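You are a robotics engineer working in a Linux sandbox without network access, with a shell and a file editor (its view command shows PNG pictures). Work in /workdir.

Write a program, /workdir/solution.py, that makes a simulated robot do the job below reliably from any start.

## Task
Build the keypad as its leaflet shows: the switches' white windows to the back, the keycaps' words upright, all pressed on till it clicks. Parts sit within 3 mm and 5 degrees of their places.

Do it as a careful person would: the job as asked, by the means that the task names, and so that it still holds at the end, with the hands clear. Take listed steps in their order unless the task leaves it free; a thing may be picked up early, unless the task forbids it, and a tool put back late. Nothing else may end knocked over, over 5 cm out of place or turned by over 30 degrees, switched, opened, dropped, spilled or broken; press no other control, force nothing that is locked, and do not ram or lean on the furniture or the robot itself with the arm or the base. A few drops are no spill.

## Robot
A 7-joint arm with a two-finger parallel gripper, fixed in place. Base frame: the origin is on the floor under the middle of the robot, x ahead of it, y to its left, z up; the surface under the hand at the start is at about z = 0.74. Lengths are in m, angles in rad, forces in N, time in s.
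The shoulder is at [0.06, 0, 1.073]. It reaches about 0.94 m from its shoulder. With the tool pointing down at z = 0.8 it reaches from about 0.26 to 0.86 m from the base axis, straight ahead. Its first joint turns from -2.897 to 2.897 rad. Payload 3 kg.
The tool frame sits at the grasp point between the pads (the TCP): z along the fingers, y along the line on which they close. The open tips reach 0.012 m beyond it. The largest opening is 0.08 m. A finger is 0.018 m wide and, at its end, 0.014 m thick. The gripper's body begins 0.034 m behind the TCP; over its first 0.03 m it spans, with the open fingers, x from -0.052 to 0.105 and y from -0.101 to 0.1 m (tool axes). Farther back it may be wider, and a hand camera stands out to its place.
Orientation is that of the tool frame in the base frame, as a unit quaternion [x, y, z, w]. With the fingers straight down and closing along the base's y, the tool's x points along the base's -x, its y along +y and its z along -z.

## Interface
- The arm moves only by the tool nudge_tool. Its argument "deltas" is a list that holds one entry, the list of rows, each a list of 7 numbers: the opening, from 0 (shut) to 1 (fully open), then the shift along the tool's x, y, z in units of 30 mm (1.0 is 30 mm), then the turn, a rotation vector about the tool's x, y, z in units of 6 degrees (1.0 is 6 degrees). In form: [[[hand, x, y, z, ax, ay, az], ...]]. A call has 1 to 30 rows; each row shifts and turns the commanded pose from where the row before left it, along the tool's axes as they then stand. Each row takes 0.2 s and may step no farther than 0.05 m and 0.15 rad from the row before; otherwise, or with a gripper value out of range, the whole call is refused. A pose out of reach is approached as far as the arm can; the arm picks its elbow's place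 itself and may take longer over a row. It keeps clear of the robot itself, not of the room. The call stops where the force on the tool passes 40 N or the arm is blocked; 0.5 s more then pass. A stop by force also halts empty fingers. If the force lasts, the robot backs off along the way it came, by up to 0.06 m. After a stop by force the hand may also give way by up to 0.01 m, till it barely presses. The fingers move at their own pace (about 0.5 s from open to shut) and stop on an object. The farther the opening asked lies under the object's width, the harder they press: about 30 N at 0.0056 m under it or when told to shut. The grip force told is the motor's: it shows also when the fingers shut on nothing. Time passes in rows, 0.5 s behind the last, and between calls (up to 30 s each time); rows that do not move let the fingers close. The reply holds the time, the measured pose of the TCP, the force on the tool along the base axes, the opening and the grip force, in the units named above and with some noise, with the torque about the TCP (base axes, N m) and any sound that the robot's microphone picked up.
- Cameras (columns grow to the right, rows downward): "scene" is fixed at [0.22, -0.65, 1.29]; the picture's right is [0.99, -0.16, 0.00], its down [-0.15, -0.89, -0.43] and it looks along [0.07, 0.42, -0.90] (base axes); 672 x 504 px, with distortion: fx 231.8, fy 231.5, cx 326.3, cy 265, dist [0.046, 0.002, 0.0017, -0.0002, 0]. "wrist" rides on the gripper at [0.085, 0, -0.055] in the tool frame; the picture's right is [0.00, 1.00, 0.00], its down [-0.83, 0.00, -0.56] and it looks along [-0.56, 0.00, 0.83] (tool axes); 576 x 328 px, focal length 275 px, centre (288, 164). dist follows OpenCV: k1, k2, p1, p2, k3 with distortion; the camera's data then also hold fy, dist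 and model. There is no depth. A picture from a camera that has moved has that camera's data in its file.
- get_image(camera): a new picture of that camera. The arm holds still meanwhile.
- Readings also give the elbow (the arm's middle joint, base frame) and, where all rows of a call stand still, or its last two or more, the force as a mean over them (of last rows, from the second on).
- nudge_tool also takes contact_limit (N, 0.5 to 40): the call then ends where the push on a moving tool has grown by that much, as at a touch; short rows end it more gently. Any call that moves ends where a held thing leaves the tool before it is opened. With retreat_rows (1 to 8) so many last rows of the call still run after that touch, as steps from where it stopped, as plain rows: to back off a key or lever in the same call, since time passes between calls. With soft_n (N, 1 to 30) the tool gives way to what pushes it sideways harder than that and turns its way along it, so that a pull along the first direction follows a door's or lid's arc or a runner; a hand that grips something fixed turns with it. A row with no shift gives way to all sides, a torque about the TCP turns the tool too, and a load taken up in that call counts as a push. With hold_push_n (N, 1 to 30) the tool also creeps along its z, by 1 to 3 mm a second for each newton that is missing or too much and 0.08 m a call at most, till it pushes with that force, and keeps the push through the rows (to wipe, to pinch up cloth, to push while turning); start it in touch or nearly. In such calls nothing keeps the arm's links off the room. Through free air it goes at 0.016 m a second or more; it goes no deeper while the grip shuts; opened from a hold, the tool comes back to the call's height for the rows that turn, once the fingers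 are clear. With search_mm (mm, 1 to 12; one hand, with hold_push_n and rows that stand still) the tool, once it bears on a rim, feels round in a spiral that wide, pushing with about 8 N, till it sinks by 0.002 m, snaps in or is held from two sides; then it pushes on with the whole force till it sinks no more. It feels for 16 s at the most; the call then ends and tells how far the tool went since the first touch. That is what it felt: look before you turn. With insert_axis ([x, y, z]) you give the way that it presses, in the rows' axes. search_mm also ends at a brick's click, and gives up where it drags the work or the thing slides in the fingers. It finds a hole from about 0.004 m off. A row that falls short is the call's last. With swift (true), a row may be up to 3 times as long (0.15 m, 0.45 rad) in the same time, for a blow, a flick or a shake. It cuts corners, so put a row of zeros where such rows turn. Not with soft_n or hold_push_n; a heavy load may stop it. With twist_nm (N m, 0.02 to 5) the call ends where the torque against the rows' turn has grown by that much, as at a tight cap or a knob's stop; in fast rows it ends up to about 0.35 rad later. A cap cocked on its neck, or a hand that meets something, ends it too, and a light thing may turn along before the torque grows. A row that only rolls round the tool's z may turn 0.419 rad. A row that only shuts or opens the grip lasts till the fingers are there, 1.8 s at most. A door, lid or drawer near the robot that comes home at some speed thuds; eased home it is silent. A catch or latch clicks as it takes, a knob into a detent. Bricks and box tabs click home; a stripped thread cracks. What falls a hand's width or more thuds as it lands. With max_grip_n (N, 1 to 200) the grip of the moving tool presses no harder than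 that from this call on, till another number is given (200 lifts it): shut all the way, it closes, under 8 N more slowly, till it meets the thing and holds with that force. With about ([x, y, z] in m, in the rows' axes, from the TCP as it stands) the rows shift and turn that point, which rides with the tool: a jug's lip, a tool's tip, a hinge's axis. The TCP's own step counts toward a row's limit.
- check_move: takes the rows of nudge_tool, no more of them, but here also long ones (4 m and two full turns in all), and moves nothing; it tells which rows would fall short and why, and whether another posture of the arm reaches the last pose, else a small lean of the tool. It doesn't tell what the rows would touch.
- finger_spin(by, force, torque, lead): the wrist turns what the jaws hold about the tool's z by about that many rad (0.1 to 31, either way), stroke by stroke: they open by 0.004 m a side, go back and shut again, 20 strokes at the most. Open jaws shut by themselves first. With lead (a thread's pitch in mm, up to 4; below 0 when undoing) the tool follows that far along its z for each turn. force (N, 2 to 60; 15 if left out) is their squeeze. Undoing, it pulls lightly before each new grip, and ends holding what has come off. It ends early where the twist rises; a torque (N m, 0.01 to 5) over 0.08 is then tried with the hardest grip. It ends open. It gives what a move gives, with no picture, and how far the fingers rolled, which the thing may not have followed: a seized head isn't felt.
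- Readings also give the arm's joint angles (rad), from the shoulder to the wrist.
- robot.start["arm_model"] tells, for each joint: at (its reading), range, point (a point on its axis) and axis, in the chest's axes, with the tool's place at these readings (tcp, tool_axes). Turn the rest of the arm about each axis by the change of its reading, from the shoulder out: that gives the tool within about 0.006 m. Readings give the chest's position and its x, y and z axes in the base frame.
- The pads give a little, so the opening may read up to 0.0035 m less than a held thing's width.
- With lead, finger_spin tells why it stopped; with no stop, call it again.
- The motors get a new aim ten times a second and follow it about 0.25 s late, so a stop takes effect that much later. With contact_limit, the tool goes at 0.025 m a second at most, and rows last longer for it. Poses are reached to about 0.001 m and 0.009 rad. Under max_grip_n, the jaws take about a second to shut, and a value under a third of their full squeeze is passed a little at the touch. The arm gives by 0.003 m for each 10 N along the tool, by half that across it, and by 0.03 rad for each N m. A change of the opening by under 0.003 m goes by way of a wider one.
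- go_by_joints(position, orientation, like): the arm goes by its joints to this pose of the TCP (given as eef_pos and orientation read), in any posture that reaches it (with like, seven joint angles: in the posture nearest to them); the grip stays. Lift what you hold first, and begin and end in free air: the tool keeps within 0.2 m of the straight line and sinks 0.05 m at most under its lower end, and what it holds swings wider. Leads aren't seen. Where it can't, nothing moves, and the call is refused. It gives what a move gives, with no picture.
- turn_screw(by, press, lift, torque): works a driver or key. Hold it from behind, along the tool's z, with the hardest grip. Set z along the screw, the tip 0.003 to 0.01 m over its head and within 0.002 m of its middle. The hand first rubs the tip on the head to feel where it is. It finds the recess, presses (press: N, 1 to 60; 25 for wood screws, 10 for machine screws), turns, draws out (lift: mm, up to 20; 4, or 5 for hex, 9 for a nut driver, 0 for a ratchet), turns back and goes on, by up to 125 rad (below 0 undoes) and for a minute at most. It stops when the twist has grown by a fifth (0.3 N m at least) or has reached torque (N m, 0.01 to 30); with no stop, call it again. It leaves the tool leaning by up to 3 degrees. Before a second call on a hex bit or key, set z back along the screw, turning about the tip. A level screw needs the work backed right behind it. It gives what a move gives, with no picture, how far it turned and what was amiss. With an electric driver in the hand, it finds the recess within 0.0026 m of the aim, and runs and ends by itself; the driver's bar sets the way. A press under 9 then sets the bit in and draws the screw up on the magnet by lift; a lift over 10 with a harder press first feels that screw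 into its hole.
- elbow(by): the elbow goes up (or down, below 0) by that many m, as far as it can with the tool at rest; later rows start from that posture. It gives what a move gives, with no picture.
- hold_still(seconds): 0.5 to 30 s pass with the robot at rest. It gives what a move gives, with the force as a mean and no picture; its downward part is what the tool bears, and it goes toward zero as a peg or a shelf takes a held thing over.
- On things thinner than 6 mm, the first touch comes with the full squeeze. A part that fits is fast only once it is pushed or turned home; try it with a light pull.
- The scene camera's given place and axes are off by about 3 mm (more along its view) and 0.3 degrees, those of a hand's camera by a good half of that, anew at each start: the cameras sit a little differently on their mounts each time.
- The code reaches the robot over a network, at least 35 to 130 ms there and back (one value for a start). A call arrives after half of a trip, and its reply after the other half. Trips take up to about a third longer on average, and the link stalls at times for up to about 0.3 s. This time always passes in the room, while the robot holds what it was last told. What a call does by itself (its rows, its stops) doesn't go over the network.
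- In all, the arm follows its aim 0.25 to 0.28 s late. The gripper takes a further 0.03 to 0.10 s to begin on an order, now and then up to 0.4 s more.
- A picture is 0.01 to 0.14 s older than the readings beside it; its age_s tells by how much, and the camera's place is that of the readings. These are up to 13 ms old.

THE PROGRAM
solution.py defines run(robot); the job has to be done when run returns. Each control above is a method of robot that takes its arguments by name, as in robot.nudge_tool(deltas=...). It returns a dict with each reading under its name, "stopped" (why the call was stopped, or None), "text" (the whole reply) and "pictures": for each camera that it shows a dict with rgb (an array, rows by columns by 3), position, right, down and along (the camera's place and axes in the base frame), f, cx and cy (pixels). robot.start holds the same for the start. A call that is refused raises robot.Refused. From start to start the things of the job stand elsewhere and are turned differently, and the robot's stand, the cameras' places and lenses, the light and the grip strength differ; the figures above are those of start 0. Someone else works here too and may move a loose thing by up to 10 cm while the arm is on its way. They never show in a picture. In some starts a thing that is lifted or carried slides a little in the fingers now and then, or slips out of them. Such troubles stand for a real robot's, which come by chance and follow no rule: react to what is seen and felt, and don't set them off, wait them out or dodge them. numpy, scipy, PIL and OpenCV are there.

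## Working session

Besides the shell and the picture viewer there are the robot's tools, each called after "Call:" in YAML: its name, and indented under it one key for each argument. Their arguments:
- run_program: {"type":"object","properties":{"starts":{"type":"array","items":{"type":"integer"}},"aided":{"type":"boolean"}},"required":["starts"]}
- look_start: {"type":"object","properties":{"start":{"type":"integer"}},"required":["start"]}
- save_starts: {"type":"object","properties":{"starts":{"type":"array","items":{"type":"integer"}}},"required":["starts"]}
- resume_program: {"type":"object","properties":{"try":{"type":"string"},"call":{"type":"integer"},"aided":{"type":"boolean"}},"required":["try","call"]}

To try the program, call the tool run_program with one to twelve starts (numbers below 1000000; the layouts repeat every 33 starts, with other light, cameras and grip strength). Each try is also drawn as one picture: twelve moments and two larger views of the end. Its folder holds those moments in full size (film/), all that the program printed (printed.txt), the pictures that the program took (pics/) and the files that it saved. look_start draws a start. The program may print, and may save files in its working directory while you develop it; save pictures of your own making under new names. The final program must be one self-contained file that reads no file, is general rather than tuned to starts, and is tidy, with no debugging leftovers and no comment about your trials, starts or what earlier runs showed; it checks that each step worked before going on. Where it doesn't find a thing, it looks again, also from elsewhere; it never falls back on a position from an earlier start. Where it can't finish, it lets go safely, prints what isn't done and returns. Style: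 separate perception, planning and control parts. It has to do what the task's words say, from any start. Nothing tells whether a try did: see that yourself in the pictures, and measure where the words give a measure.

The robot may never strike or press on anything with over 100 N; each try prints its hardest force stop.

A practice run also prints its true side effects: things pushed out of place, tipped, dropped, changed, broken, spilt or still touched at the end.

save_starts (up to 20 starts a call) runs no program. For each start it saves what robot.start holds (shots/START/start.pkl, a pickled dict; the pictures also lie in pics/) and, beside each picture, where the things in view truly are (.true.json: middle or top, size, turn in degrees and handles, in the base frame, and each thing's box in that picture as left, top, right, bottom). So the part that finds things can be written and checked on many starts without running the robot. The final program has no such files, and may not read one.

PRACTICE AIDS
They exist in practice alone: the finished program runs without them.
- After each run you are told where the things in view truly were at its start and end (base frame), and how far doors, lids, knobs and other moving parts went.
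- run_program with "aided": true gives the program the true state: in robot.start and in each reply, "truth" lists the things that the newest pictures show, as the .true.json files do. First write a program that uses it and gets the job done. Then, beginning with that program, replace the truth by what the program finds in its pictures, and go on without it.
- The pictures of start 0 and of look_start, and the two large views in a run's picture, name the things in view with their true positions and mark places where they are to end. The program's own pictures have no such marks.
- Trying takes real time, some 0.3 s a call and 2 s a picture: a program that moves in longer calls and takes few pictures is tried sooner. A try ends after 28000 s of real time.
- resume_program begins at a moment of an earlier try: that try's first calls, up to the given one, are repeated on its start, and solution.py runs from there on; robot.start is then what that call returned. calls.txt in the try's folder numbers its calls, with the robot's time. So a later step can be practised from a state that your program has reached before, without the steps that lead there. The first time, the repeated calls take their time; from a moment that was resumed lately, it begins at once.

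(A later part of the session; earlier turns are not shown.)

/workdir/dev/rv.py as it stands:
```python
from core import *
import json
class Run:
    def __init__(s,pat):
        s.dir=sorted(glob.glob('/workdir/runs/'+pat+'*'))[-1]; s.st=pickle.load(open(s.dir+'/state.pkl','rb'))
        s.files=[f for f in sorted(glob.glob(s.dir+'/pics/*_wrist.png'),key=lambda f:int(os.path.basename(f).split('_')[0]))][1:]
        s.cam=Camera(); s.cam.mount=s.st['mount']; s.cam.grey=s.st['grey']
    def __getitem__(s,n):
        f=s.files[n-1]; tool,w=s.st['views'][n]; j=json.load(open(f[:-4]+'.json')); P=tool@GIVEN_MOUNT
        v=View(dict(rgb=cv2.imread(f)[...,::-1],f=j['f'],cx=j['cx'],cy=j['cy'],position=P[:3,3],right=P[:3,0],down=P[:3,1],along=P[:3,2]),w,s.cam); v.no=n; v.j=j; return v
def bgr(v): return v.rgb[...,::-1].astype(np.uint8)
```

```bash
cd /workdir; cat src/31_find.py src/32_parts.py
```

```text
def onto_level(view, pixels, height):
    """Where the pixels' rays meet a level plane."""
    eye, rays = view.pose[:3, 3], view.rays(pixels)
    return eye + rays * (height - eye[2]) / np.minimum(rays[:, 2:], -0.02)


def refind(shape, pose, views, mount_freedom=FIXED):
    """The best fit of a level shape whose place is known only roughly."""
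    camera, mount, trials = views[0].camera, views[0].camera.mount, []
    for x, y in itertools.product(np.array([0, 4, -4]) * MM, repeat=2):
        camera.mount = mount
        fit = fit_shape(shape, pose @ pose_of((x, y, 0)), views, (8, 6, 4, 3, 2, 1.5, 1.5), ON_LEVEL, mount_freedom)
        trials.append((fit, camera.mount))
    fit, camera.mount = max(trials, key=lambda trial: trial[0].score)
    return fit


def changes(view, keypad, earlier, earlier_keypad):
    """The pixels of a view of the keypad that differ from an earlier one from about the same side."""
    pixels = np.indices(view.size).T
    places = apply(earlier_keypad @ inverse(keypad), onto_level(view, pixels.reshape(-1, 2), keypad[2, 3] + 15 * MM))
    now, before = (np.log(cv2.GaussianBlur(image, (0, 0), 1) + 20)
                   for image in (view.rgb, earlier.sample(earlier.project(places).reshape(pixels.shape))))
    before += np.median(now - before, (0, 1))
    change = np.maximum(now - cv2.dilate(before, disc(5)), cv2.erode(before, disc(5)) - now).max(2)
    changed = cv2.morphologyEx(np.uint8((change > 0.14) & view.clear), cv2.MORPH_OPEN, disc(3))
    return cv2.erode(cv2.dilate(changed, disc(25)), disc(15)) > 0


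def find_base(view, shape):
    """The best fit of the keypad's shape among the orange stripes in a view."""
    red, green, blue = view.rgb.transpose(2, 0, 1)
    warmth = (red - blue) / (red + green + blue + 30)
    best = Fit(np.eye(4))
    for level in (0.12, 0.2, 0.3):
        labels, _ = ndimage.label(warmth > level, np.ones((3, 3)))
        for rows, columns in ndimage.value_indices(labels, ignore_value=0).values():
            if len(rows) < 40:
                continue
            spots = onto_level(view, np.c_[columns, rows], BENCH + BASE_HEIGHT)
            spread, axes = np.linalg.eigh(np.cov(spots[:, :2].T))
            if not 0.03 < np.sqrt(spread[1]) < 0.05 or spread[0] > 0.005 ** 2:
                continue
            for side in (1, -1):
                pose = pose_of(spots.mean(0), turn(Z * heading(side * axes[:, 1]))) @ pose_of((0, 33 * MM, 0))
                best = max(best, fit_shape(shape, pose, [view], (6, 4, 3, 2), ON_LEVEL), key=lambda fit: fit.score)
    return best


def level_grid(frame, xs, ys, cell):
    """Points in rows and columns on the plane of a frame."""
    return apply(frame, np.stack(np.meshgrid(np.arange(*xs, cell), np.arange(*ys, cell), [0]), -1)[:, :, 0])


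def from_above(views, grid, material):
    """For each view: how much a grid's points look like a material, and whether it shows them."""
    return np.array([(view.sample(view.project(grid), view.likeness(material)),
                      view.sample(view.project(grid), np.float32(view.clear))) for view in views]).swapaxes(0, 1)


def find_leaflet(views, frame):
    """The pose of the leaflet's foot: where, behind the keypad, the bench stops showing."""
    foot = np.ones((24, 240), np.float32)
    foot[8:, 15:-15], foot[14:, :15], foot[14:, -15:] = -1, 0, 0
    best = (-np.inf, None)
    for yaw in np.arange(-6, 6.1, 1.5) * DEG:
        trial = frame @ turned(Z * yaw)
        grid = level_grid(trial, (-0.36, 0.36), (0.13, 0.4), 2 * MM)
        bench, shown = from_above(views, grid, "bench")
        _, match, _, (column, row) = cv2.minMaxLoc(cv2.matchTemplate((bench * shown).max(0) - 0.25, foot, cv2.TM_CCORR))
        best = max(best, (match, pose_of(grid[row + 8, column + 120], trial[:3, :3])), key=lambda pair: pair[0])
    return best[1]


def floor_heights(views, grid, without=()):
    """The heights of bench, trays, plate and other things on a grid; NaN where no view shows it.

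    Shapes to do without are replaced by the floor around them.
    """
    levels = {"bench": 0, "cream": TRAY_HEIGHT, "steel": RAIL_HEIGHT + 5 * MM}
    cell = np.linalg.norm(grid[0, 1] - grid[0, 0])
    heights, shown, judged = np.full(grid.shape[:2], np.nan), False, False
    for material, level in reversed(levels.items()):
        seen = np.zeros(grid.shape[:2], np.uint8)
        for view in views:
            pixels = view.project(grid + level * Z)
            free = view.sample(pixels, np.float32(view.clear & ~view.covered(without, 3))) > 0.9
            seen |= free & (view.sample(pixels, view.likeness(material)) > 0.5)
            if not level:
                shown, judged = shown | (view.sample(pixels, np.float32(view.clear)) > 0.9), judged | free
        heights[cv2.morphologyEx(seen, cv2.MORPH_OPEN, disc(5 * MM / cell)) > 0] = level
    other = cv2.morphologyEx(np.uint8(judged & np.isnan(heights)), cv2.MORPH_OPEN, disc(7 * MM / cell))
    if not np.isnan(heights).all():
        heights = heights[tuple(ndimage.distance_transform_edt(np.isnan(heights), return_distances=False, return_indices=True))]
    heights[cv2.dilate(other, disc(5 * MM / cell)) > 0] = CLUTTER_HEIGHT
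    return np.where(shown, heights + BENCH, np.nan)


def spots(kind, views, grid, rises):
    """Where on a grid, raised by one of some heights, the views show a blob like a part's: (strength, place)."""
    width = kind.radius / np.linalg.norm(grid[0, 1] - grid[0, 0])
    sums, counts = np.zeros((2, len(rises), *grid.shape[:2]))
    for view in views:
        shown = np.float32(view.clear & ~view.ignored)
        layer = np.maximum.reduce([view.likeness(kind.looks[material][0]) for material in kind.looks
                                   if kind.looks[material][0] in (*HUES, "black", "white", "steel")])
        layer = cv2.morphologyEx(layer, cv2.MORPH_OPEN, np.ones((4, 4))) * shown
        for index, rise in enumerate(rises):
            pixels = view.project(grid + rise * Z)
            weight = ramp(cv2.GaussianBlur(view.sample(pixels, shown), (0, 0), width / 2), 0.5, 0.9)
            level = view.sample(pixels, layer)
            sums[index] += weight * (cv2.GaussianBlur(level, (0, 0), width / 2) - cv2.GaussianBlur(level, (0, 0), 1.5 * width))
            counts[index] += weight
    strength = sums / (counts + 0.3)
    best = strength.max(0)
    peaks = np.argwhere((best == ndimage.maximum_filter(best, int(3 * width))) & (best > 0.06))
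    return sorted(((best[row, column], grid[row, column] + rises[strength[:, row, column].argmax()] * Z)
                   for row, column in peaks), key=lambda spot: -spot[0])


@cache
def skin(kind):
    """A part's surface by the likeness that it should show: the pieces' middles and weighted normals."""
    points, normals, materials = kind.shape.patches(1.25 * MM if kind.small else 4 * MM)
    return [(look, points[materials == material], weight * normals[materials == material])
            for material, (look, weight) in kind.looks.items()]


def overlap(kind, poses, views):
    """For each pose of a part: how much of its picture agrees with the views' colours, and how large that is."""
    total, whole = np.zeros(len(poses)), 0
    for view in views:
        relative = inverse(view.pose) @ poses
        eyes = -np.einsum("nji,nj->ni", relative[:, :3, :3], relative[:, :3, 3])
        for look, points, normals in skin(kind):
            local = points @ relative[:, :3, :3].mT + relative[:, None, :3, 3]
            pixels = view.focal * local[..., :2] / local[..., 2:] + view.centre
            areas = np.maximum(eyes @ normals.T - (points * normals).sum(1), 0) / local[..., 2] ** 3
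            total += (areas * view.sample(pixels, view.evidence(look))).sum(1)
            whole += areas.sum(1)
    return total, whole


def lowest(shape, poses):
    return (poses[..., 2, :3] @ shape.corners.T).min(-1) + poses[..., 2, 3]


def agreement(kind, poses, views):
    """The overlap, less what a pose loses by sinking into the bench."""
    total, whole = overlap(kind, poses, views)
    return total - whole * ramp(BENCH - lowest(kind.shape, poses), 0.5 * MM, 8 * MM)


@cache
def attitudes(kind):
    """Rotations that cover, in steps of some 15 degrees, the ways in which a part may lie."""
    step, steepest = (15 * DEG, np.pi) if kind.small else (10 * DEG, 25 * DEG)
    return np.array([turn(Z * yaw) @ turn(X * tilt) @ turn(Z * spin)
                     for tilt in np.arange(0, steepest + 1e-6, step)
                     for yaw in np.arange(0, 2 * np.pi, step) if tilt or not yaw
                     for spin in np.arange(0, 2 * np.pi / kind.folds, step)])


def variants(kind, pose):
    """The poses that give a part the same outline."""
    folds = kind.folds if kind.folds <= 4 else 1
    return [pose @ turned(Z * 2 * np.pi * k / folds) for k in range(folds)]


def distinct(kind, poses, scores, count):
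    """The best-scoring poses of those that differ clearly from each other."""
    chosen, scores = [], scores.copy()
    while len(chosen) < count and scores.max() > -np.inf:
        chosen.append(poses[scores.argmax()])
        alike = poses[:, :3, 2] @ chosen[-1][:3, 2] > np.cos(14 * DEG)
        spin = np.arctan2(*(poses[:, :3, 0] @ chosen[-1][:3, 1::-1]).T)
        scores[alike & (np.abs(wrapped(spin * kind.folds)) / kind.folds < 14 * DEG)] = -np.inf
    return np.array(chosen)


def climbed(kind, poses, views, freedom, rounds=10, tries=24):
    """Improves each pose's overlap by random steps that grow ever smaller."""
    random = np.random.default_rng(0)
    for size in np.geomspace(1, 0.2, rounds):
        steps = random.normal(size=(len(poses), tries, 6)) * size * freedom * np.repeat([kind.radius / 12, 6 * DEG], 3)
        steps[:, 0] = 0
        moves = np.tile(np.eye(4), (len(poses), tries, 1, 1))
        moves[..., :3, :3] = Rotation.from_rotvec(steps[..., 3:].reshape(-1, 3)).as_matrix().reshape(-1, tries, 3, 3)
        moves[..., :3, 3] = steps[..., :3]
        trials = poses[:, None] @ moves
        scores = agreement(kind, trials.reshape(-1, 4, 4), views).reshape(-1, tries)
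        poses = trials[np.arange(len(poses)), scores.argmax(1)]
    return poses, scores.max(1)


def merit(kind, fit, views):
    """How well a fitted pose explains the views by edges, colours and lettering, and how likely it is."""
    total, whole = overlap(kind, fit.pose[None], views)
    return (fit.score + 0.7 * total[0] / whole[0] + (0.4 * word_match(kind.word, fit.pose, views)[0] if kind.word else 0)
            - ramp(BENCH - lowest(kind.shape, fit.pose), 0.8 * MM, 8 * MM) - 0.06 * ramp(tilt_of(fit.pose), 0, 6 * DEG))


def locate(kind, views, place, hiding=()):
    """The pose of a part that lies about a place, and its edge score."""
    tumbled = np.array([pose for axes in attitudes(kind) for pose in variants(kind, pose_of(place, axes))[:1 if kind.word else 4]])
    tumbled[:, 2, 3] += np.maximum(BENCH - lowest(kind.shape, tumbled), 0)
    level = tumbled[tumbled[:, 2, 2] > 0.999]
    level[:, 2, 3] -= lowest(kind.shape, level)
    offsets = np.linspace(-0.6, 0.6, 7) * kind.radius
    groups = [(tumbled, RIGID, 22, 5)] + [
        (np.array([shifted(pose, (x, y, BENCH + floor)) for pose in level for x in offsets for y in offsets]), ON_LEVEL, 2, 1)
        for floor in (0, TRAY_HEIGHT, RAIL_HEIGHT)]
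    fits = []
    for poses, freedom, many, few in groups:
        poses = distinct(kind, poses, agreement(kind, poses, views), many)
        for pose in distinct(kind, *climbed(kind, poses, views, freedom), few):
            for variant in variants(kind, pose):
                loose = LEVEL if kind.small and freedom is ON_LEVEL else RIGID
                fit = fit_shape(kind.shape, variant, views, (4, 3, 2, 1.5), loose, hiding=hiding)
                if kind.small and loose is RIGID and tilt_of(fit.pose) < 8 * DEG:
                    fit = fit_shape(kind.shape, levelled(fit.pose), views, (2, 1.5), LEVEL, hiding=hiding)
                fits.append(fit)
    return max(fits, key=lambda fit: merit(kind, fit, views))


LETTER_WIDTHS = {"I": 0.28, "J": 0.56, "L": 0.61, "T": 0.61, "E": 0.67, "P": 0.67, "S": 0.67, "Y": 0.67, "O": 0.78, "W": 0.94}
WORD_CELL = 0.125 * MM


@cache
def lettering(word):
    """A word as it stands on its keycap, seen from above."""
    widths = [LETTER_WIDTHS.get(letter, 0.72) for letter in word]
    size, letters = WORD_LENGTH / WORD_CELL / (sum(widths) - 0.08), []
    for letter, width in zip(word, widths):
        ink = cv2.putText(np.zeros((160, 160), np.uint8), letter, (20, 130), cv2.FONT_HERSHEY_SIMPLEX, 4, 255, 18)
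        left, top, across, down = cv2.boundingRect(ink)
        ink = cv2.resize(ink[top:top + down, left:left + across], (int(100 * width) - 10, 70), interpolation=cv2.INTER_AREA)
        letters.append(np.pad(ink, ((15, 15), (5, 5))))
    line = cv2.resize(np.pad(np.hstack(letters), ((0, 0), (10, 10))), None, fx=size / 100, fy=size / 100, interpolation=cv2.INTER_AREA)
    return line.astype(np.float32) * (-1 if word in DARK_WORDS else 1)


def word_match(word, pose, views):
    """How well a keycap's top shows its word upright, and by how much better than upside down."""
    ink = lettering(word)
    half = (np.array(ink.shape[::-1]) + 8) / 2 * WORD_CELL
    top = level_grid(shifted(pose, CAP_TOP * pose[:3, 2]), (-half[0], half[0]), (-half[1], half[1]), WORD_CELL)[::-1]
    matches, weights = [(0, 0)], [1e-3]
    for view in views:
        pixels, towards = view.project(top), view.pose[:3, 3] - pose[:3, 3]
        if unit(towards) @ pose[:3, 2] > 0.3 and view.sample(pixels, np.float32(view.clear)).min() > 0.5:
            scale = np.linalg.norm([pixels[0, 8] - pixels[0, 0], pixels[8, 0] - pixels[0, 0]], axis=1) / 8
            blurred = cv2.GaussianBlur(ink, (0, 0), sigmaX=0.75 / scale[0], sigmaY=0.75 / scale[1])
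            seen = view.sample(pixels).mean(2)
            matches.append([cv2.matchTemplate(image, blurred, cv2.TM_CCOEFF_NORMED).max() for image in (seen, seen[::-1, ::-1].copy())])
            weights.append(scale.prod() ** 2 * 1e4)
    upright, upside_down = np.average(matches, 0, weights)
    return upright, upright - upside_down


def conviction(kind, fit, views):
    """Above 1 where the views leave no doubt of a part and of the way it is turned; below 0 where it is something else."""
    total, whole = overlap(kind, fit.pose[None], views)
    signs = [(fit.score - 0.25) / 0.2, (total[0] / whole[0] + 0.1) / 0.3]
    if tilt_of(fit.pose) < 10 * DEG:
        own, *others = (merit(kind, Fit(pose, fit_shape(kind.shape, pose, views, (1.5,), FIXED).score), views)
                        for pose in variants(kind, fit.pose))
        signs.append(0.3 + (own - max(others, default=0)) / 0.05)
        if kind.word:
            signs.append((word_match(kind.word, fit.pose, views)[0] - 0.35) / 0.25)
    elif kind.double:
        signs.append((fit.score - locate(kind.double, views, fit.pose[:3, 3]).score) / 0.08)
    return min(signs)


def rise_of(step, keypad, count, views):
    """How far above its seat the views show a step's part on the keypad, so many steps on; infinite if it is not there."""
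    seat = keypad @ step.seat
    others = [(other.kind.shape, keypad @ other.seat) for other in STEPS[:count] if other is not step and other.kind.small
              and np.linalg.norm((other.seat - step.seat)[:3, 3]) < 0.04 and other.seat[2, 3] >= step.seat[2, 3]]
    fit = fit_shape(step.kind.shape, seat, views, (6, 4, 3, 2, 1.5), np.array([2e-4, 2e-4, 1, 0.02, 0.02, 0.02]), hiding=others)
    total, whole = overlap(step.kind, fit.pose[None], views)
    return fit.pose[2, 3] - seat[2, 3] if fit.score > 0.28 and total[0] / whole[0] > 0.2 else np.inf
```

```bash
cd /workdir; cp -r src bak/src_035; cat dev/ed.py dev/lg.sh dev/build.sh; ls -d 03[0-9]_* runs 2>/dev/null | head -30; ls | head -30; grep -n "best_rest" dev/replan.py
```

```text
def sub(p,*pairs):
    p='/workdir/'+p; s=open(p).read()
    for a,b in pairs:
        assert s.count(a)==1,(p,a,s.count(a))
        s=s.replace(a,b)
    open(p,'w').write(s)
def between(p,a,b,new):
    p='/workdir/'+p; s=open(p).read(); i=s.index(a); j=s.index(b,i) if b else len(s)
    open(p,'w').write(s[:i]+new+s[j:])
#!/bin/bash
# summary of logs
for d in "$@"; do echo "== $d"; grep -E "MISHAP|STRAY|FORCE|passed its|left the|TEXT|PRESS|DRAG|NO GRASP|pop|thud|nothing at|Error|END|seated.*( inf | -?[2-9]\.[0-9] ov| 1\.[6-9] ov)" /workdir/runs/$d/log.txt | grep -v "fit rise" | cut -c1-${W:-150} | sed 's/ q \[.*//' ; echo "search $(grep -c SEARCH /workdir/runs/$d/log.txt) picks $(grep -c picked /workdir/runs/$d/log.txt) surveys $(grep -c '] survey' /workdir/runs/$d/log.txt) joints $(grep -c go_by /workdir/runs/$d/joints.txt)"; done
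cd /workdir; cat src/*.py > solution.py; [ "$1" = final ] || cat dev/trace.py >> solution.py
python -m py_compile solution.py && rm -rf __pycache__ && wc -l solution.py
runs
bak
dev
pics
runs
shots
solution.py
src
start0
8:    return ' '.join(map(str,['MOUNTS' if g.mounts else 'rest %.0f' % (best_rest(kind, g.hold, g.grip)[0] / DEG), 'hold', kind.holds.index(g.hold), 'r %.3f' % K.polar(g.tool)[1], 'twist %.0f lean %.0f pitch %.0f open %.1f' % (K.polar(g.tool)[3] / DEG, 180 - tilt_of(g.tool) / DEG, 180 - tilt_of(g.grip) / DEG, (g.opening - g.hold.width) * 1e3),'askew',np.round(step_between(pose @ g.hold.frame @ g.grip, g.tool)*[1e3,1e3,1e3,57.3,57.3,57.3])[[1,3,5]], 'tip', apply(g.grip, (0, 0, TIP))[[0, 2]] * 1e3]))
```

```bash
cd /workdir; cat > /tmp/st.py <<'E'
import re,glob,numpy as np
rows=[]
for f in sorted(glob.glob('/workdir/runs/03[0-9]*/log.txt')):
    L=open(f).read().split('\n'); step=None
    for i,l in enumerate(L):
        if 'STEP' in l: step=l.split('STEP')[1].split('real')[0].strip()
        if 'fit regard_held' in l and step not in('board','plate'):
            m=re.search(r'score ([\d.]+) moved \[(.*?)\]',l); v=[float(x) for x in m.group(2).split()]
            srch=False; last=None; 
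            for k in L[i+1:i+12]:
                if 'SEARCH' in k: srch=True
                if 'creep' in k: last=k.split()[-1]
                if 'let go' in k or 'MISHAP' in k: break
            if last:
                x,y,z=[float(t) for t in last.split('(')[0].split(',')]
                rows.append((f.split('/')[-2],step,float(m.group(1)),v[0],v[1],srch,x,y,z))
for kind in('switch','keycap','knob'):
    R=[r for r in rows if kind in r[1]]
    a=np.array([r[2:] for r in R],float)
    print(kind,len(R),'score',np.percentile(a[:,0],[0,10,50]).round(2),'dx',np.percentile(a[:,1],[0,5,25,50,75,95,100]).round(2),'dy',np.percentile(a[:,2],[0,5,50,95,100]).round(2),'search',a[:,3].sum(),'final x',np.percentile(a[:,4],[0,5,50,95,100]),'corr',np.corrcoef(a[:,1],a[:,4])[0,1].round(2))
    for r in R:
        if r[5] or abs(r[3]-np.median(a[:,1]))>0.8: print('   ',r)
E
python /tmp/st.py | head -70
```

```text
switch 73 score [0.34 0.52 0.64] dx [-2.22 -1.21 -0.4   0.18  0.62  1.53  2.4 ] dy [-0.26 -0.09  0.09  0.33  0.55] search 15.0 final x [-2.7  -1.1  -0.2   0.84  1.7 ] corr -0.39
    ('030_start69', 'switch for the red key', 0.69, 0.25, 0.23, True, -0.3, 0.9, 4.8)
    ('030_start69', 'switch for the green key', 0.57, 1.6, 0.23, True, -2.7, 0.6, 4.3)
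    ('030_start69', 'switch for the purple key', 0.55, 1.31, 0.21, True, 0.6, 0.6, 5.2)
    ('030_start69', 'switch for the orange key', 0.68, 1.29, 0.19, True, 0.6, -0.3, 4.8)
    ('033_start67', 'switch for the white key', 0.67, 1.03, 0.09, False, -1.0, -0.2, 0.6)
    ('033_start67', 'switch for the green key', 0.65, 0.82, 0.06, True, 0.3, 0.5, 5.6)
    ('033_start67', 'switch for the blue key', 0.51, -0.91, 0.06, True, -0.0, 0.1, 5.3)
    ('033_start70', 'switch for the white key', 0.6, -1.06, 0.12, False, 1.0, 0.3, 0.6)
    ('033_start70', 'switch for the blue key', 0.65, -0.55, 0.01, True, 1.7, 0.3, 0.4)
    ('033_start71', 'switch for the white key', 0.57, 1.12, 0.32, False, -0.3, 0.0, 0.3)
    ('033_start71', 'switch for the green key', 0.41, -0.79, 0.35, True, -0.1, 0.7, 4.3)
    ('033_start72', 'switch for the red key', 0.66, 1.72, 0.0, False, -0.4, -0.5, 0.2)
    ('033_start72', 'switch for the green key', 0.7, -0.17, -0.02, True, -0.9, -0.4, 5.3)
    ('033_start74', 'switch for the purple key', 0.48, -1.69, 0.55, False, -0.4, 0.3, 0.1)
    ('033_start74', 'switch for the orange key', 0.68, 1.35, -0.08, False, -1.1, -0.0, 0.2)
    ('033_start75', 'switch for the yellow key', 0.61, -0.97, 0.11, False, -0.2, -0.0, 1.0)
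    ('033_start75', 'switch for the blue key', 0.34, 2.4, -0.26, False, -0.8, 0.3, 1.6)
    ('035_start71', 'switch for the yellow key', 0.46, -0.75, -0.03, False, 0.6, 0.4, 0.8)
    ('035_start74', 'switch for the green key', 0.62, 0.62, -0.04, True, -1.1, -1.2, 0.3)
    ('035_start74', 'switch for the purple key', 0.41, -2.06, 0.41, False, 0.8, 0.7, 0.4)
    ('035_start75', 'switch for the red key', 0.7, -0.74, 0.12, False, -0.6, -0.3, 0.9)
    ('035_start75', 'switch for the white key', 0.57, 0.02, 0.12, True, 0.9, 1.0, 4.9)
    ('035_start75', 'switch for the yellow key', 0.62, 1.14, 0.07, False, -1.2, -0.6, 0.4)
    ('035_start75', 'switch for the orange key', 0.69, 0.55, 0.1, True, 0.5, 0.1, 5.8)
    ('035_start75', 'switch for the blue key', 0.52, -2.22, 0.15, False, -0.2, -0.4, 2.6)
    ('035_start87', 'switch for the red key', 0.64, 1.48, -0.12, True, -0.1, -1.4, 1.1)
    ('035_start87', 'switch for the green key', 0.52, -1.44, 0.15, True, 1.2, 1.4, 1.5)
    ('035_start87', 'switch for the purple key', 0.58, 1.64, -0.02, False, -0.8, 0.5, 0.3)
    ('035_start87', 'switch for the yellow key', 0.65, 1.28, 0.06, True, 0.3, -0.3, 5.1)
    ('035_start87', 'switch for the blue key', 0.7, -0.71, 0.14, False, 0.6, -0.1, 0.3)
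keycap 34 score [0.35 0.5  0.69] dx [-0.93 -0.83 -0.22  0.18  0.3   0.79  2.28] dy [-0.38 -0.1   0.    0.29  0.3 ] search 0.0 final x [-1.3   -1.135 -0.35   0.24   0.7  ] corr -0.42
    ('030_start69', 'orange keycap', 0.53, -0.93, -0.11, False, 0.0, 0.1, -0.1)
    ('033_start74', 'red keycap', 0.35, 2.28, -0.09, False, -0.5, -0.0, 3.0)
    ('035_start75', 'purple keycap', 0.54, -0.82, 0.09, False, -0.1, 0.2, 1.1)
    ('035_start75', 'blue keycap', 0.5, -0.84, -0.38, False, 0.1, 0.2, -0.0)
    ('035_start87', 'red keycap', 0.68, 1.17, -0.03, False, -1.3, -0.4, 0.3)
knob 8 score [0.55 0.7  0.82] dx [-0.99 -0.8  -0.42 -0.16  0.09  0.23  0.23] dy [-0.3  -0.24 -0.01  0.07  0.07] search 2.0 final x [-0.5   -0.465 -0.1    0.595  0.7  ] corr -0.56
    ('035_start74', 'front knob', 0.76, -0.31, -0.01, True, 0.7, -0.9, 9.9)
    ('035_start75', 'front knob', 0.8, 0.22, -0.01, True, -0.2, 0.4, 10.2)
    ('035_start87', 'front knob', 0.86, -0.99, 0.06, False, 0.4, 0.2, -0.4)
```

```bash
cd /workdir; cat >> /tmp/st.py <<'E'
print()
for kind in('switch','keycap','knob'):
    a=np.array([r[2:] for r in rows if kind in r[1] and r[-1]<1.7],float)
    p=np.polyfit(a[:,1],a[:,4],1); print(kind,len(a),'fit',p.round(2),'sd before',np.sqrt((a[:,4]**2).mean()).round(2),'after',(a[:,4]-np.polyval(p,a[:,1])).std().round(2), 'y mean',a[:,5].mean().round(2),a[:,5].std().round(2), 'ycorr',np.polyfit(a[:,2],a[:,5],1).round(2))
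E
python /tmp/st.py | tail -3; grep -h -A6 "fit regard_held" runs/035_start87/log.txt | grep -E "regard_held|creep|SEARCH" | cut -c1-330 | sed -n 5,24p
```

```text
switch 61 fit [-0.39 -0.13] sd before 0.64 after 0.53 y mean -0.08 0.44 ycorr [ 0.6  -0.14]
keycap 33 fit [-0.56 -0.37] sd before 0.61 after 0.39 y mean -0.08 0.37 ycorr [-0.05 -0.08]
knob 6 fit [-0.59 -0.3 ] sd before 0.35 after 0.21 y mean 0.07 0.24 ycorr [1.29 0.15]
[ 131  242s p34]   creep -0.8,0.2,10.0(1,1,-0.0) -0.4,0.5,9.3(1,0,0.4) -0.2,0.3,8.9(1,2,1.0) -0.6,0.6,7.2(1,-0,0.0)
[ 137  250s p34]   creep -0.0,0.6,5.6(2,-0,0.6) -0.2,0.7,3.9(1,0,-0.2) -0.0,0.4,2.8(0,-0,-0.2) -0.2,0.6,2.0(-0,0,0.4) -0.2,0.5,2.0(-0,0,0.7) 0.3,0.6,0.9(1,-3,0.7)
[ 178  343s p49]   fit regard_held [49] score 0.64 moved [ 1.48 -0.12  0.    0.   -0.    0.  ]
[ 189  358s p49]   creep 0.6,-0.1,5.2(-0,0,0.0) 0.4,-0.2,4.6(-0,-0,1.0) 0.4,-0.2,4.5(-0,-0,2.2) 0.4,-0.2,4.5(-0,-0,2.5) 0.4,-0.2,4.5(0,-0,2.9) 0.4,-0.1,4.4(-0,-1,4.5)
[ 190  367s p49]    SEARCH [0.5669, 0.3418, 0.7791] [0.5, -0.4, 0.4] the tool went since the first touch: [-0.0013, -0.0007, -0.0033] | stopped in row 3: it sank and bears again, or is held from two sides; the commanded pose is now the measured one
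[ 195  373s p49]   creep -0.1,-1.5,1.2(1,-1,0.1) -0.1,-1.4,1.1(1,-1,2.5) -0.1,-1.4,1.1(2,-4,5.7) -0.1,-1.4,1.1(0,-1,4.7) -0.1,-1.4,1.1(0,-3,6.9)
[ 256  502s p70]   fit regard_held [70] score 0.67 moved [-0.14  0.05 -0.   -0.01  0.    0.01]
[ 265  514s p70]   creep 0.2,0.4,6.1(-0,-0,0.3) -0.1,0.5,4.7(-1,-0,1.0) -0.3,0.4,4.4(-1,-0,0.7) -0.5,0.6,3.5(-1,-0,0.2) -0.4,0.4,2.3(-0,0,0.1)
[ 268  518s p70]   creep -0.4,0.4,2.4(-0,0,0.0) -0.2,0.6,2.0(-2,-1,2.5) -0.5,0.4,1.3(-1,1,2.3)
[ 291  563s p76]   fit regard_held [76] score 0.52 moved [-1.44  0.15  0.    0.   -0.   -0.  ]
[ 300  575s p76]   creep -1.8,-2.3,6.8(-0,0,2.9) -1.6,-1.9,6.4(0,-1,6.3) -1.4,-1.7,6.3(-0,-0,7.9)
[ 301  587s p76]    SEARCH [0.5826, 0.3266, 0.7814] [-0.3, -0.4, -0.2] the tool went since the first touch: [0.0035, 0.0007, -0.0044] | stopped in row 3: it sank and bears again, or is held from two sides; the commanded pose is now the measured one
[ 306  593s p76]   creep 0.6,1.1,1.6(0,-1,2.1) 0.6,1.3,1.5(-0,-1,5.0) 0.8,1.3,1.4(0,-1,4.9) 0.8,1.3,1.4(-0,-2,6.9) 1.2,1.4,1.5(-2,-3,9.5)
[ 412  813s p108]   fit regard_held [108] score 0.56 moved [-3.15  0.11 -0.    0.   -0.    0.  ]
[ 506 1028s p131]   fit regard_held [131] score 0.69 moved [ 0.48  0.02  0.   -0.   -0.    0.01]
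[ 516 1042s p131]   creep -0.2,-0.6,5.7(-0,-0,0.1) -0.2,-0.6,4.7(0,0,0.1) -0.5,-0.6,3.8(-1,-0,0.4) -0.3,-0.7,2.7(-1,0,0.5)
[ 519 1045s p131]   creep -0.3,-0.3,1.9(-2,0,0.8) -0.3,-0.3,1.4(-1,0,1.9) -0.6,-0.4,0.5(-3,-1,2.5)
[ 573 1169s p143]   fit regard_held [143] score 0.58 moved [ 1.64 -0.02  0.   -0.01 -0.    0.01]
[ 583 1182s p143]   creep 0.3,0.4,5.5(0,0,-0.4) 0.2,0.5,4.7(-0,-0,0.3) -0.8,0.1,4.6(0,0,-0.2) -0.7,0.4,3.3(-0,0,-0.3) -0.6,0.5,2.5(-0,-0,0.1)
[ 588 1188s p143]   creep -0.7,0.0,1.1(0,-0,0.1) -0.7,-0.0,1.2(0,-0,-0.1) -0.6,0.6,1.0(-2,-2,0.3) -0.7,0.4,0.6(-0,-1,2.0) -0.8,0.5,0.3(-0,-2,4.0)
```

```bash
cd /workdir/dev; cat calls.py; python calls.py 035_start87 560 580 1 | head -30; sed -n 292,301p ../runs/035_start87/joints.txt | cut -c1-220
```

```text
import sys; sys.path.insert(0,'/workdir/dev')
from rv import *
R=Run(sys.argv[1]); C=R.st['calls']; t0,t1=float(sys.argv[2]),float(sys.argv[3]); rows=len(sys.argv)>4
def P(r): return pose_of(r['eef_pos'],Rotation.from_quat(r['orientation']).as_matrix())
for i,(k,kw,r) in enumerate(C):
    if t0<=r['clock']<=t1:
        print(k[:5],len(kw.get('deltas',[[]])[0]),{a:b for a,b in kw.items() if a!='deltas'},r['clock'],fmt(P(r)),'q',np.array(r['joint angles']),'w',r['width'],r['grip_force'],'F',r.get('mean force',r['force']),(r['stopped'] or '')[:60])
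        if rows and 'deltas' in kw:
            p=P(C[i-1][2]); n=len(kw['deltas'][0])
            for j,row in enumerate(kw['deltas'][0]):
                p=stepped(p,np.r_[np.array(row[1:4])*.03,np.array(row[4:])*6*DEG])
                if sys.argv[4]=='all' or j==n-1: print('      ->',j+1,fmt(p))
nudge 14 {} 563.1 [514.8 322.9 817.9] yaw -44.5 tilt 179.8 q [ 0.15  0.5   0.45  2.17 -0.42  0.55 -1.46] w 0.0148 20.1 F [-0.26, -0.24, 0.01] 
      -> 14 [514.06 323.39 819.17] yaw -44.4 tilt 180.0
nudge 6 {} 565.3 [584.  326.1 791.3] yaw -44.5 tilt 179.8 q [ 0.16  0.69  0.4   1.93 -0.45  0.61 -1.52] w 0.0148 19.8 F [0.5, 0.1, -0.12] 
      -> 6 [581.46 326.15 789.6 ] yaw -44.4 tilt 179.9
nudge 5 {} 566.9 [578.8 325.8 786.3] yaw -44.2 tilt 179.8 q [ 0.16  0.69  0.4   1.94 -0.45  0.59 -1.51] w 0.0148 20.2 F [0.89, 0.26, 2.91] 
      -> 5 [581.38 326.11 785.95] yaw -44.3 tilt 180.0
nudge 2 {} 567.9 [578.7 325.7 786.3] yaw -44.0 tilt 179.8 q [ 0.16  0.69  0.4   1.94 -0.45  0.59 -1.52] w 0.0148 19.6 F [0.31, -0.08, 3.25] 
      -> 2 [578.8 325.8 786.3] yaw -44.2 tilt 179.8
nudge 2 {} 569.0 [578.6 325.7 786.3] yaw -44.0 tilt 179.8 q [ 0.16  0.69  0.4   1.94 -0.45  0.59 -1.52] w 0.0148 19.7 F [-0.05, -0.03, 3.09] 
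      -> 2 [578.7 325.7 786.3] yaw -44.0 tilt 179.8
nudge 2 {} 570.0 [578.5 325.7 786.3] yaw -44.0 tilt 179.8 q [ 0.16  0.69  0.4   1.94 -0.45  0.59 -1.52] w 0.0148 20.0 F [0.27, -0.16, 3.4] 
      -> 2 [578.6 325.7 786.3] yaw -44.0 tilt 179.8
nudge 3 {} 571.2 [578.5 325.7 786.3] yaw -44.0 tilt 179.8 q [ 0.16  0.69  0.4   1.94 -0.45  0.59 -1.52] w 0.0148 19.8 F [-0.04, -0.02, 3.33] 
      -> 3 [578.5 325.7 786.3] yaw -44.0 tilt 179.8
nudge 3 {} 572.5 [578.5 325.7 786.3] yaw -44.0 tilt 179.8 q [ 0.16  0.69  0.4   1.94 -0.45  0.59 -1.52] w 0.0148 19.9 F [-0.08, 0.26, 2.89] 
      -> 3 [578.5 325.7 785.3] yaw -44.0 tilt 179.8
nudge 3 {} 573.7 [578.9 325.9 785.9] yaw -44.0 tilt 179.8 q [ 0.16  0.69  0.4   1.94 -0.45  0.59 -1.52] w 0.0148 20.5 F [-0.73, -0.89, 6.26] 
      -> 3 [578.5  325.7  785.19] yaw -44.0 tilt 179.8
nudge 3 {} 574.9 [579.2 325.9 785.8] yaw -44.1 tilt 179.7 q [ 0.16  0.69  0.4   1.94 -0.45  0.59 -1.52] w 0.0148 20.0 F [-0.27, 0.06, 7.9] 
      -> 3 [578.85 325.83 785.5 ] yaw -44.0 tilt 179.8
394 nudge_tool 7 763.5 [0.639, 0.348, 0.8208] [0.632, 0.918, -0.101, 1.274, 0.005, 1.293, -0.241] [0.3052, 0.1725, 1.1988] 0.0795 [0.2, -0.6, 0.0]
396 nudge_tool 18 770.8 [0.6437, 0.3674, 0.8124] [0.852, 0.808, -0.34, 1.604, 0.349, 0.794, 1.112] [0.2676, 0.1919, 1.2322] 0.0795 [0.9, 0.0, -1.0]
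398 nudge_tool 17 783.7 [0.644, 0.2016, 0.8123] [0.51, 0.6, -0.178, 1.948, 0.183, 0.606, -0.122] [0.2812, 0.1063, 1.2882] 0.0795 [0.4, -0.2, 0.3]
400 nudge_tool 17 788.1 [0.602, 0.1667, 0.8141] [0.813, 0.548, -0.494, 2.129, 0.478, 0.569, 1.21] [0.2444, 0.1377, 1.3056] 0.0795 [-0.2, 1.3, 1.0]
402 nudge_tool 23 799.9 [0.5922, 0.1776, 0.7881] [0.365, 0.531, -0.038, 2.159, 0.037, 0.454, -0.829] [0.2765, 0.0791, 1.3035] 0.0233 [-0.3, 0.8, 0.2]
404 nudge_tool 2 801.0 [0.5925, 0.1781, 0.7807] [0.356, 0.55, -0.031, 2.15, 0.044, 0.447, -0.836] [0.2814, 0.0779, 1.2989] 0.0233 [-0.2, 0.0, 0.0]
405 nudge_tool 12 804.1 [0.5945, 0.1767, 0.7597] [0.347, 0.604, -0.026, 2.129, 0.045, 0.415, -0.841] [0.2922, 0.0829, 1.2862] 0.0233 [-0.2, 0.6, -1.1]
406 nudge_tool 2 805.1 [0.5944, 0.1769, 0.7598] [0.358, 0.602, -0.033, 2.133, 0.038, 0.407, -0.833] [0.2914, 0.0852, 1.2859] 0.0233 [-0.1, -0.8, 0.7]
407 nudge_tool 2 806.1 [0.5938, 0.1759, 0.7606] [0.356, 0.599, -0.033, 2.136, 0.038, 0.408, -0.833] [0.2904, 0.0834, 1.2864] 0.0233 [0.4, -0.6, 0.1]
408 nudge_tool 2 807.1 [0.5937, 0.1759, 0.7606] [0.356, 0.599, -0.033, 2.136, 0.038, 0.408, -0.833] [0.2904, 0.0834, 1.2864] 0.0233 [-0.3, -0.4, -1.0]
```

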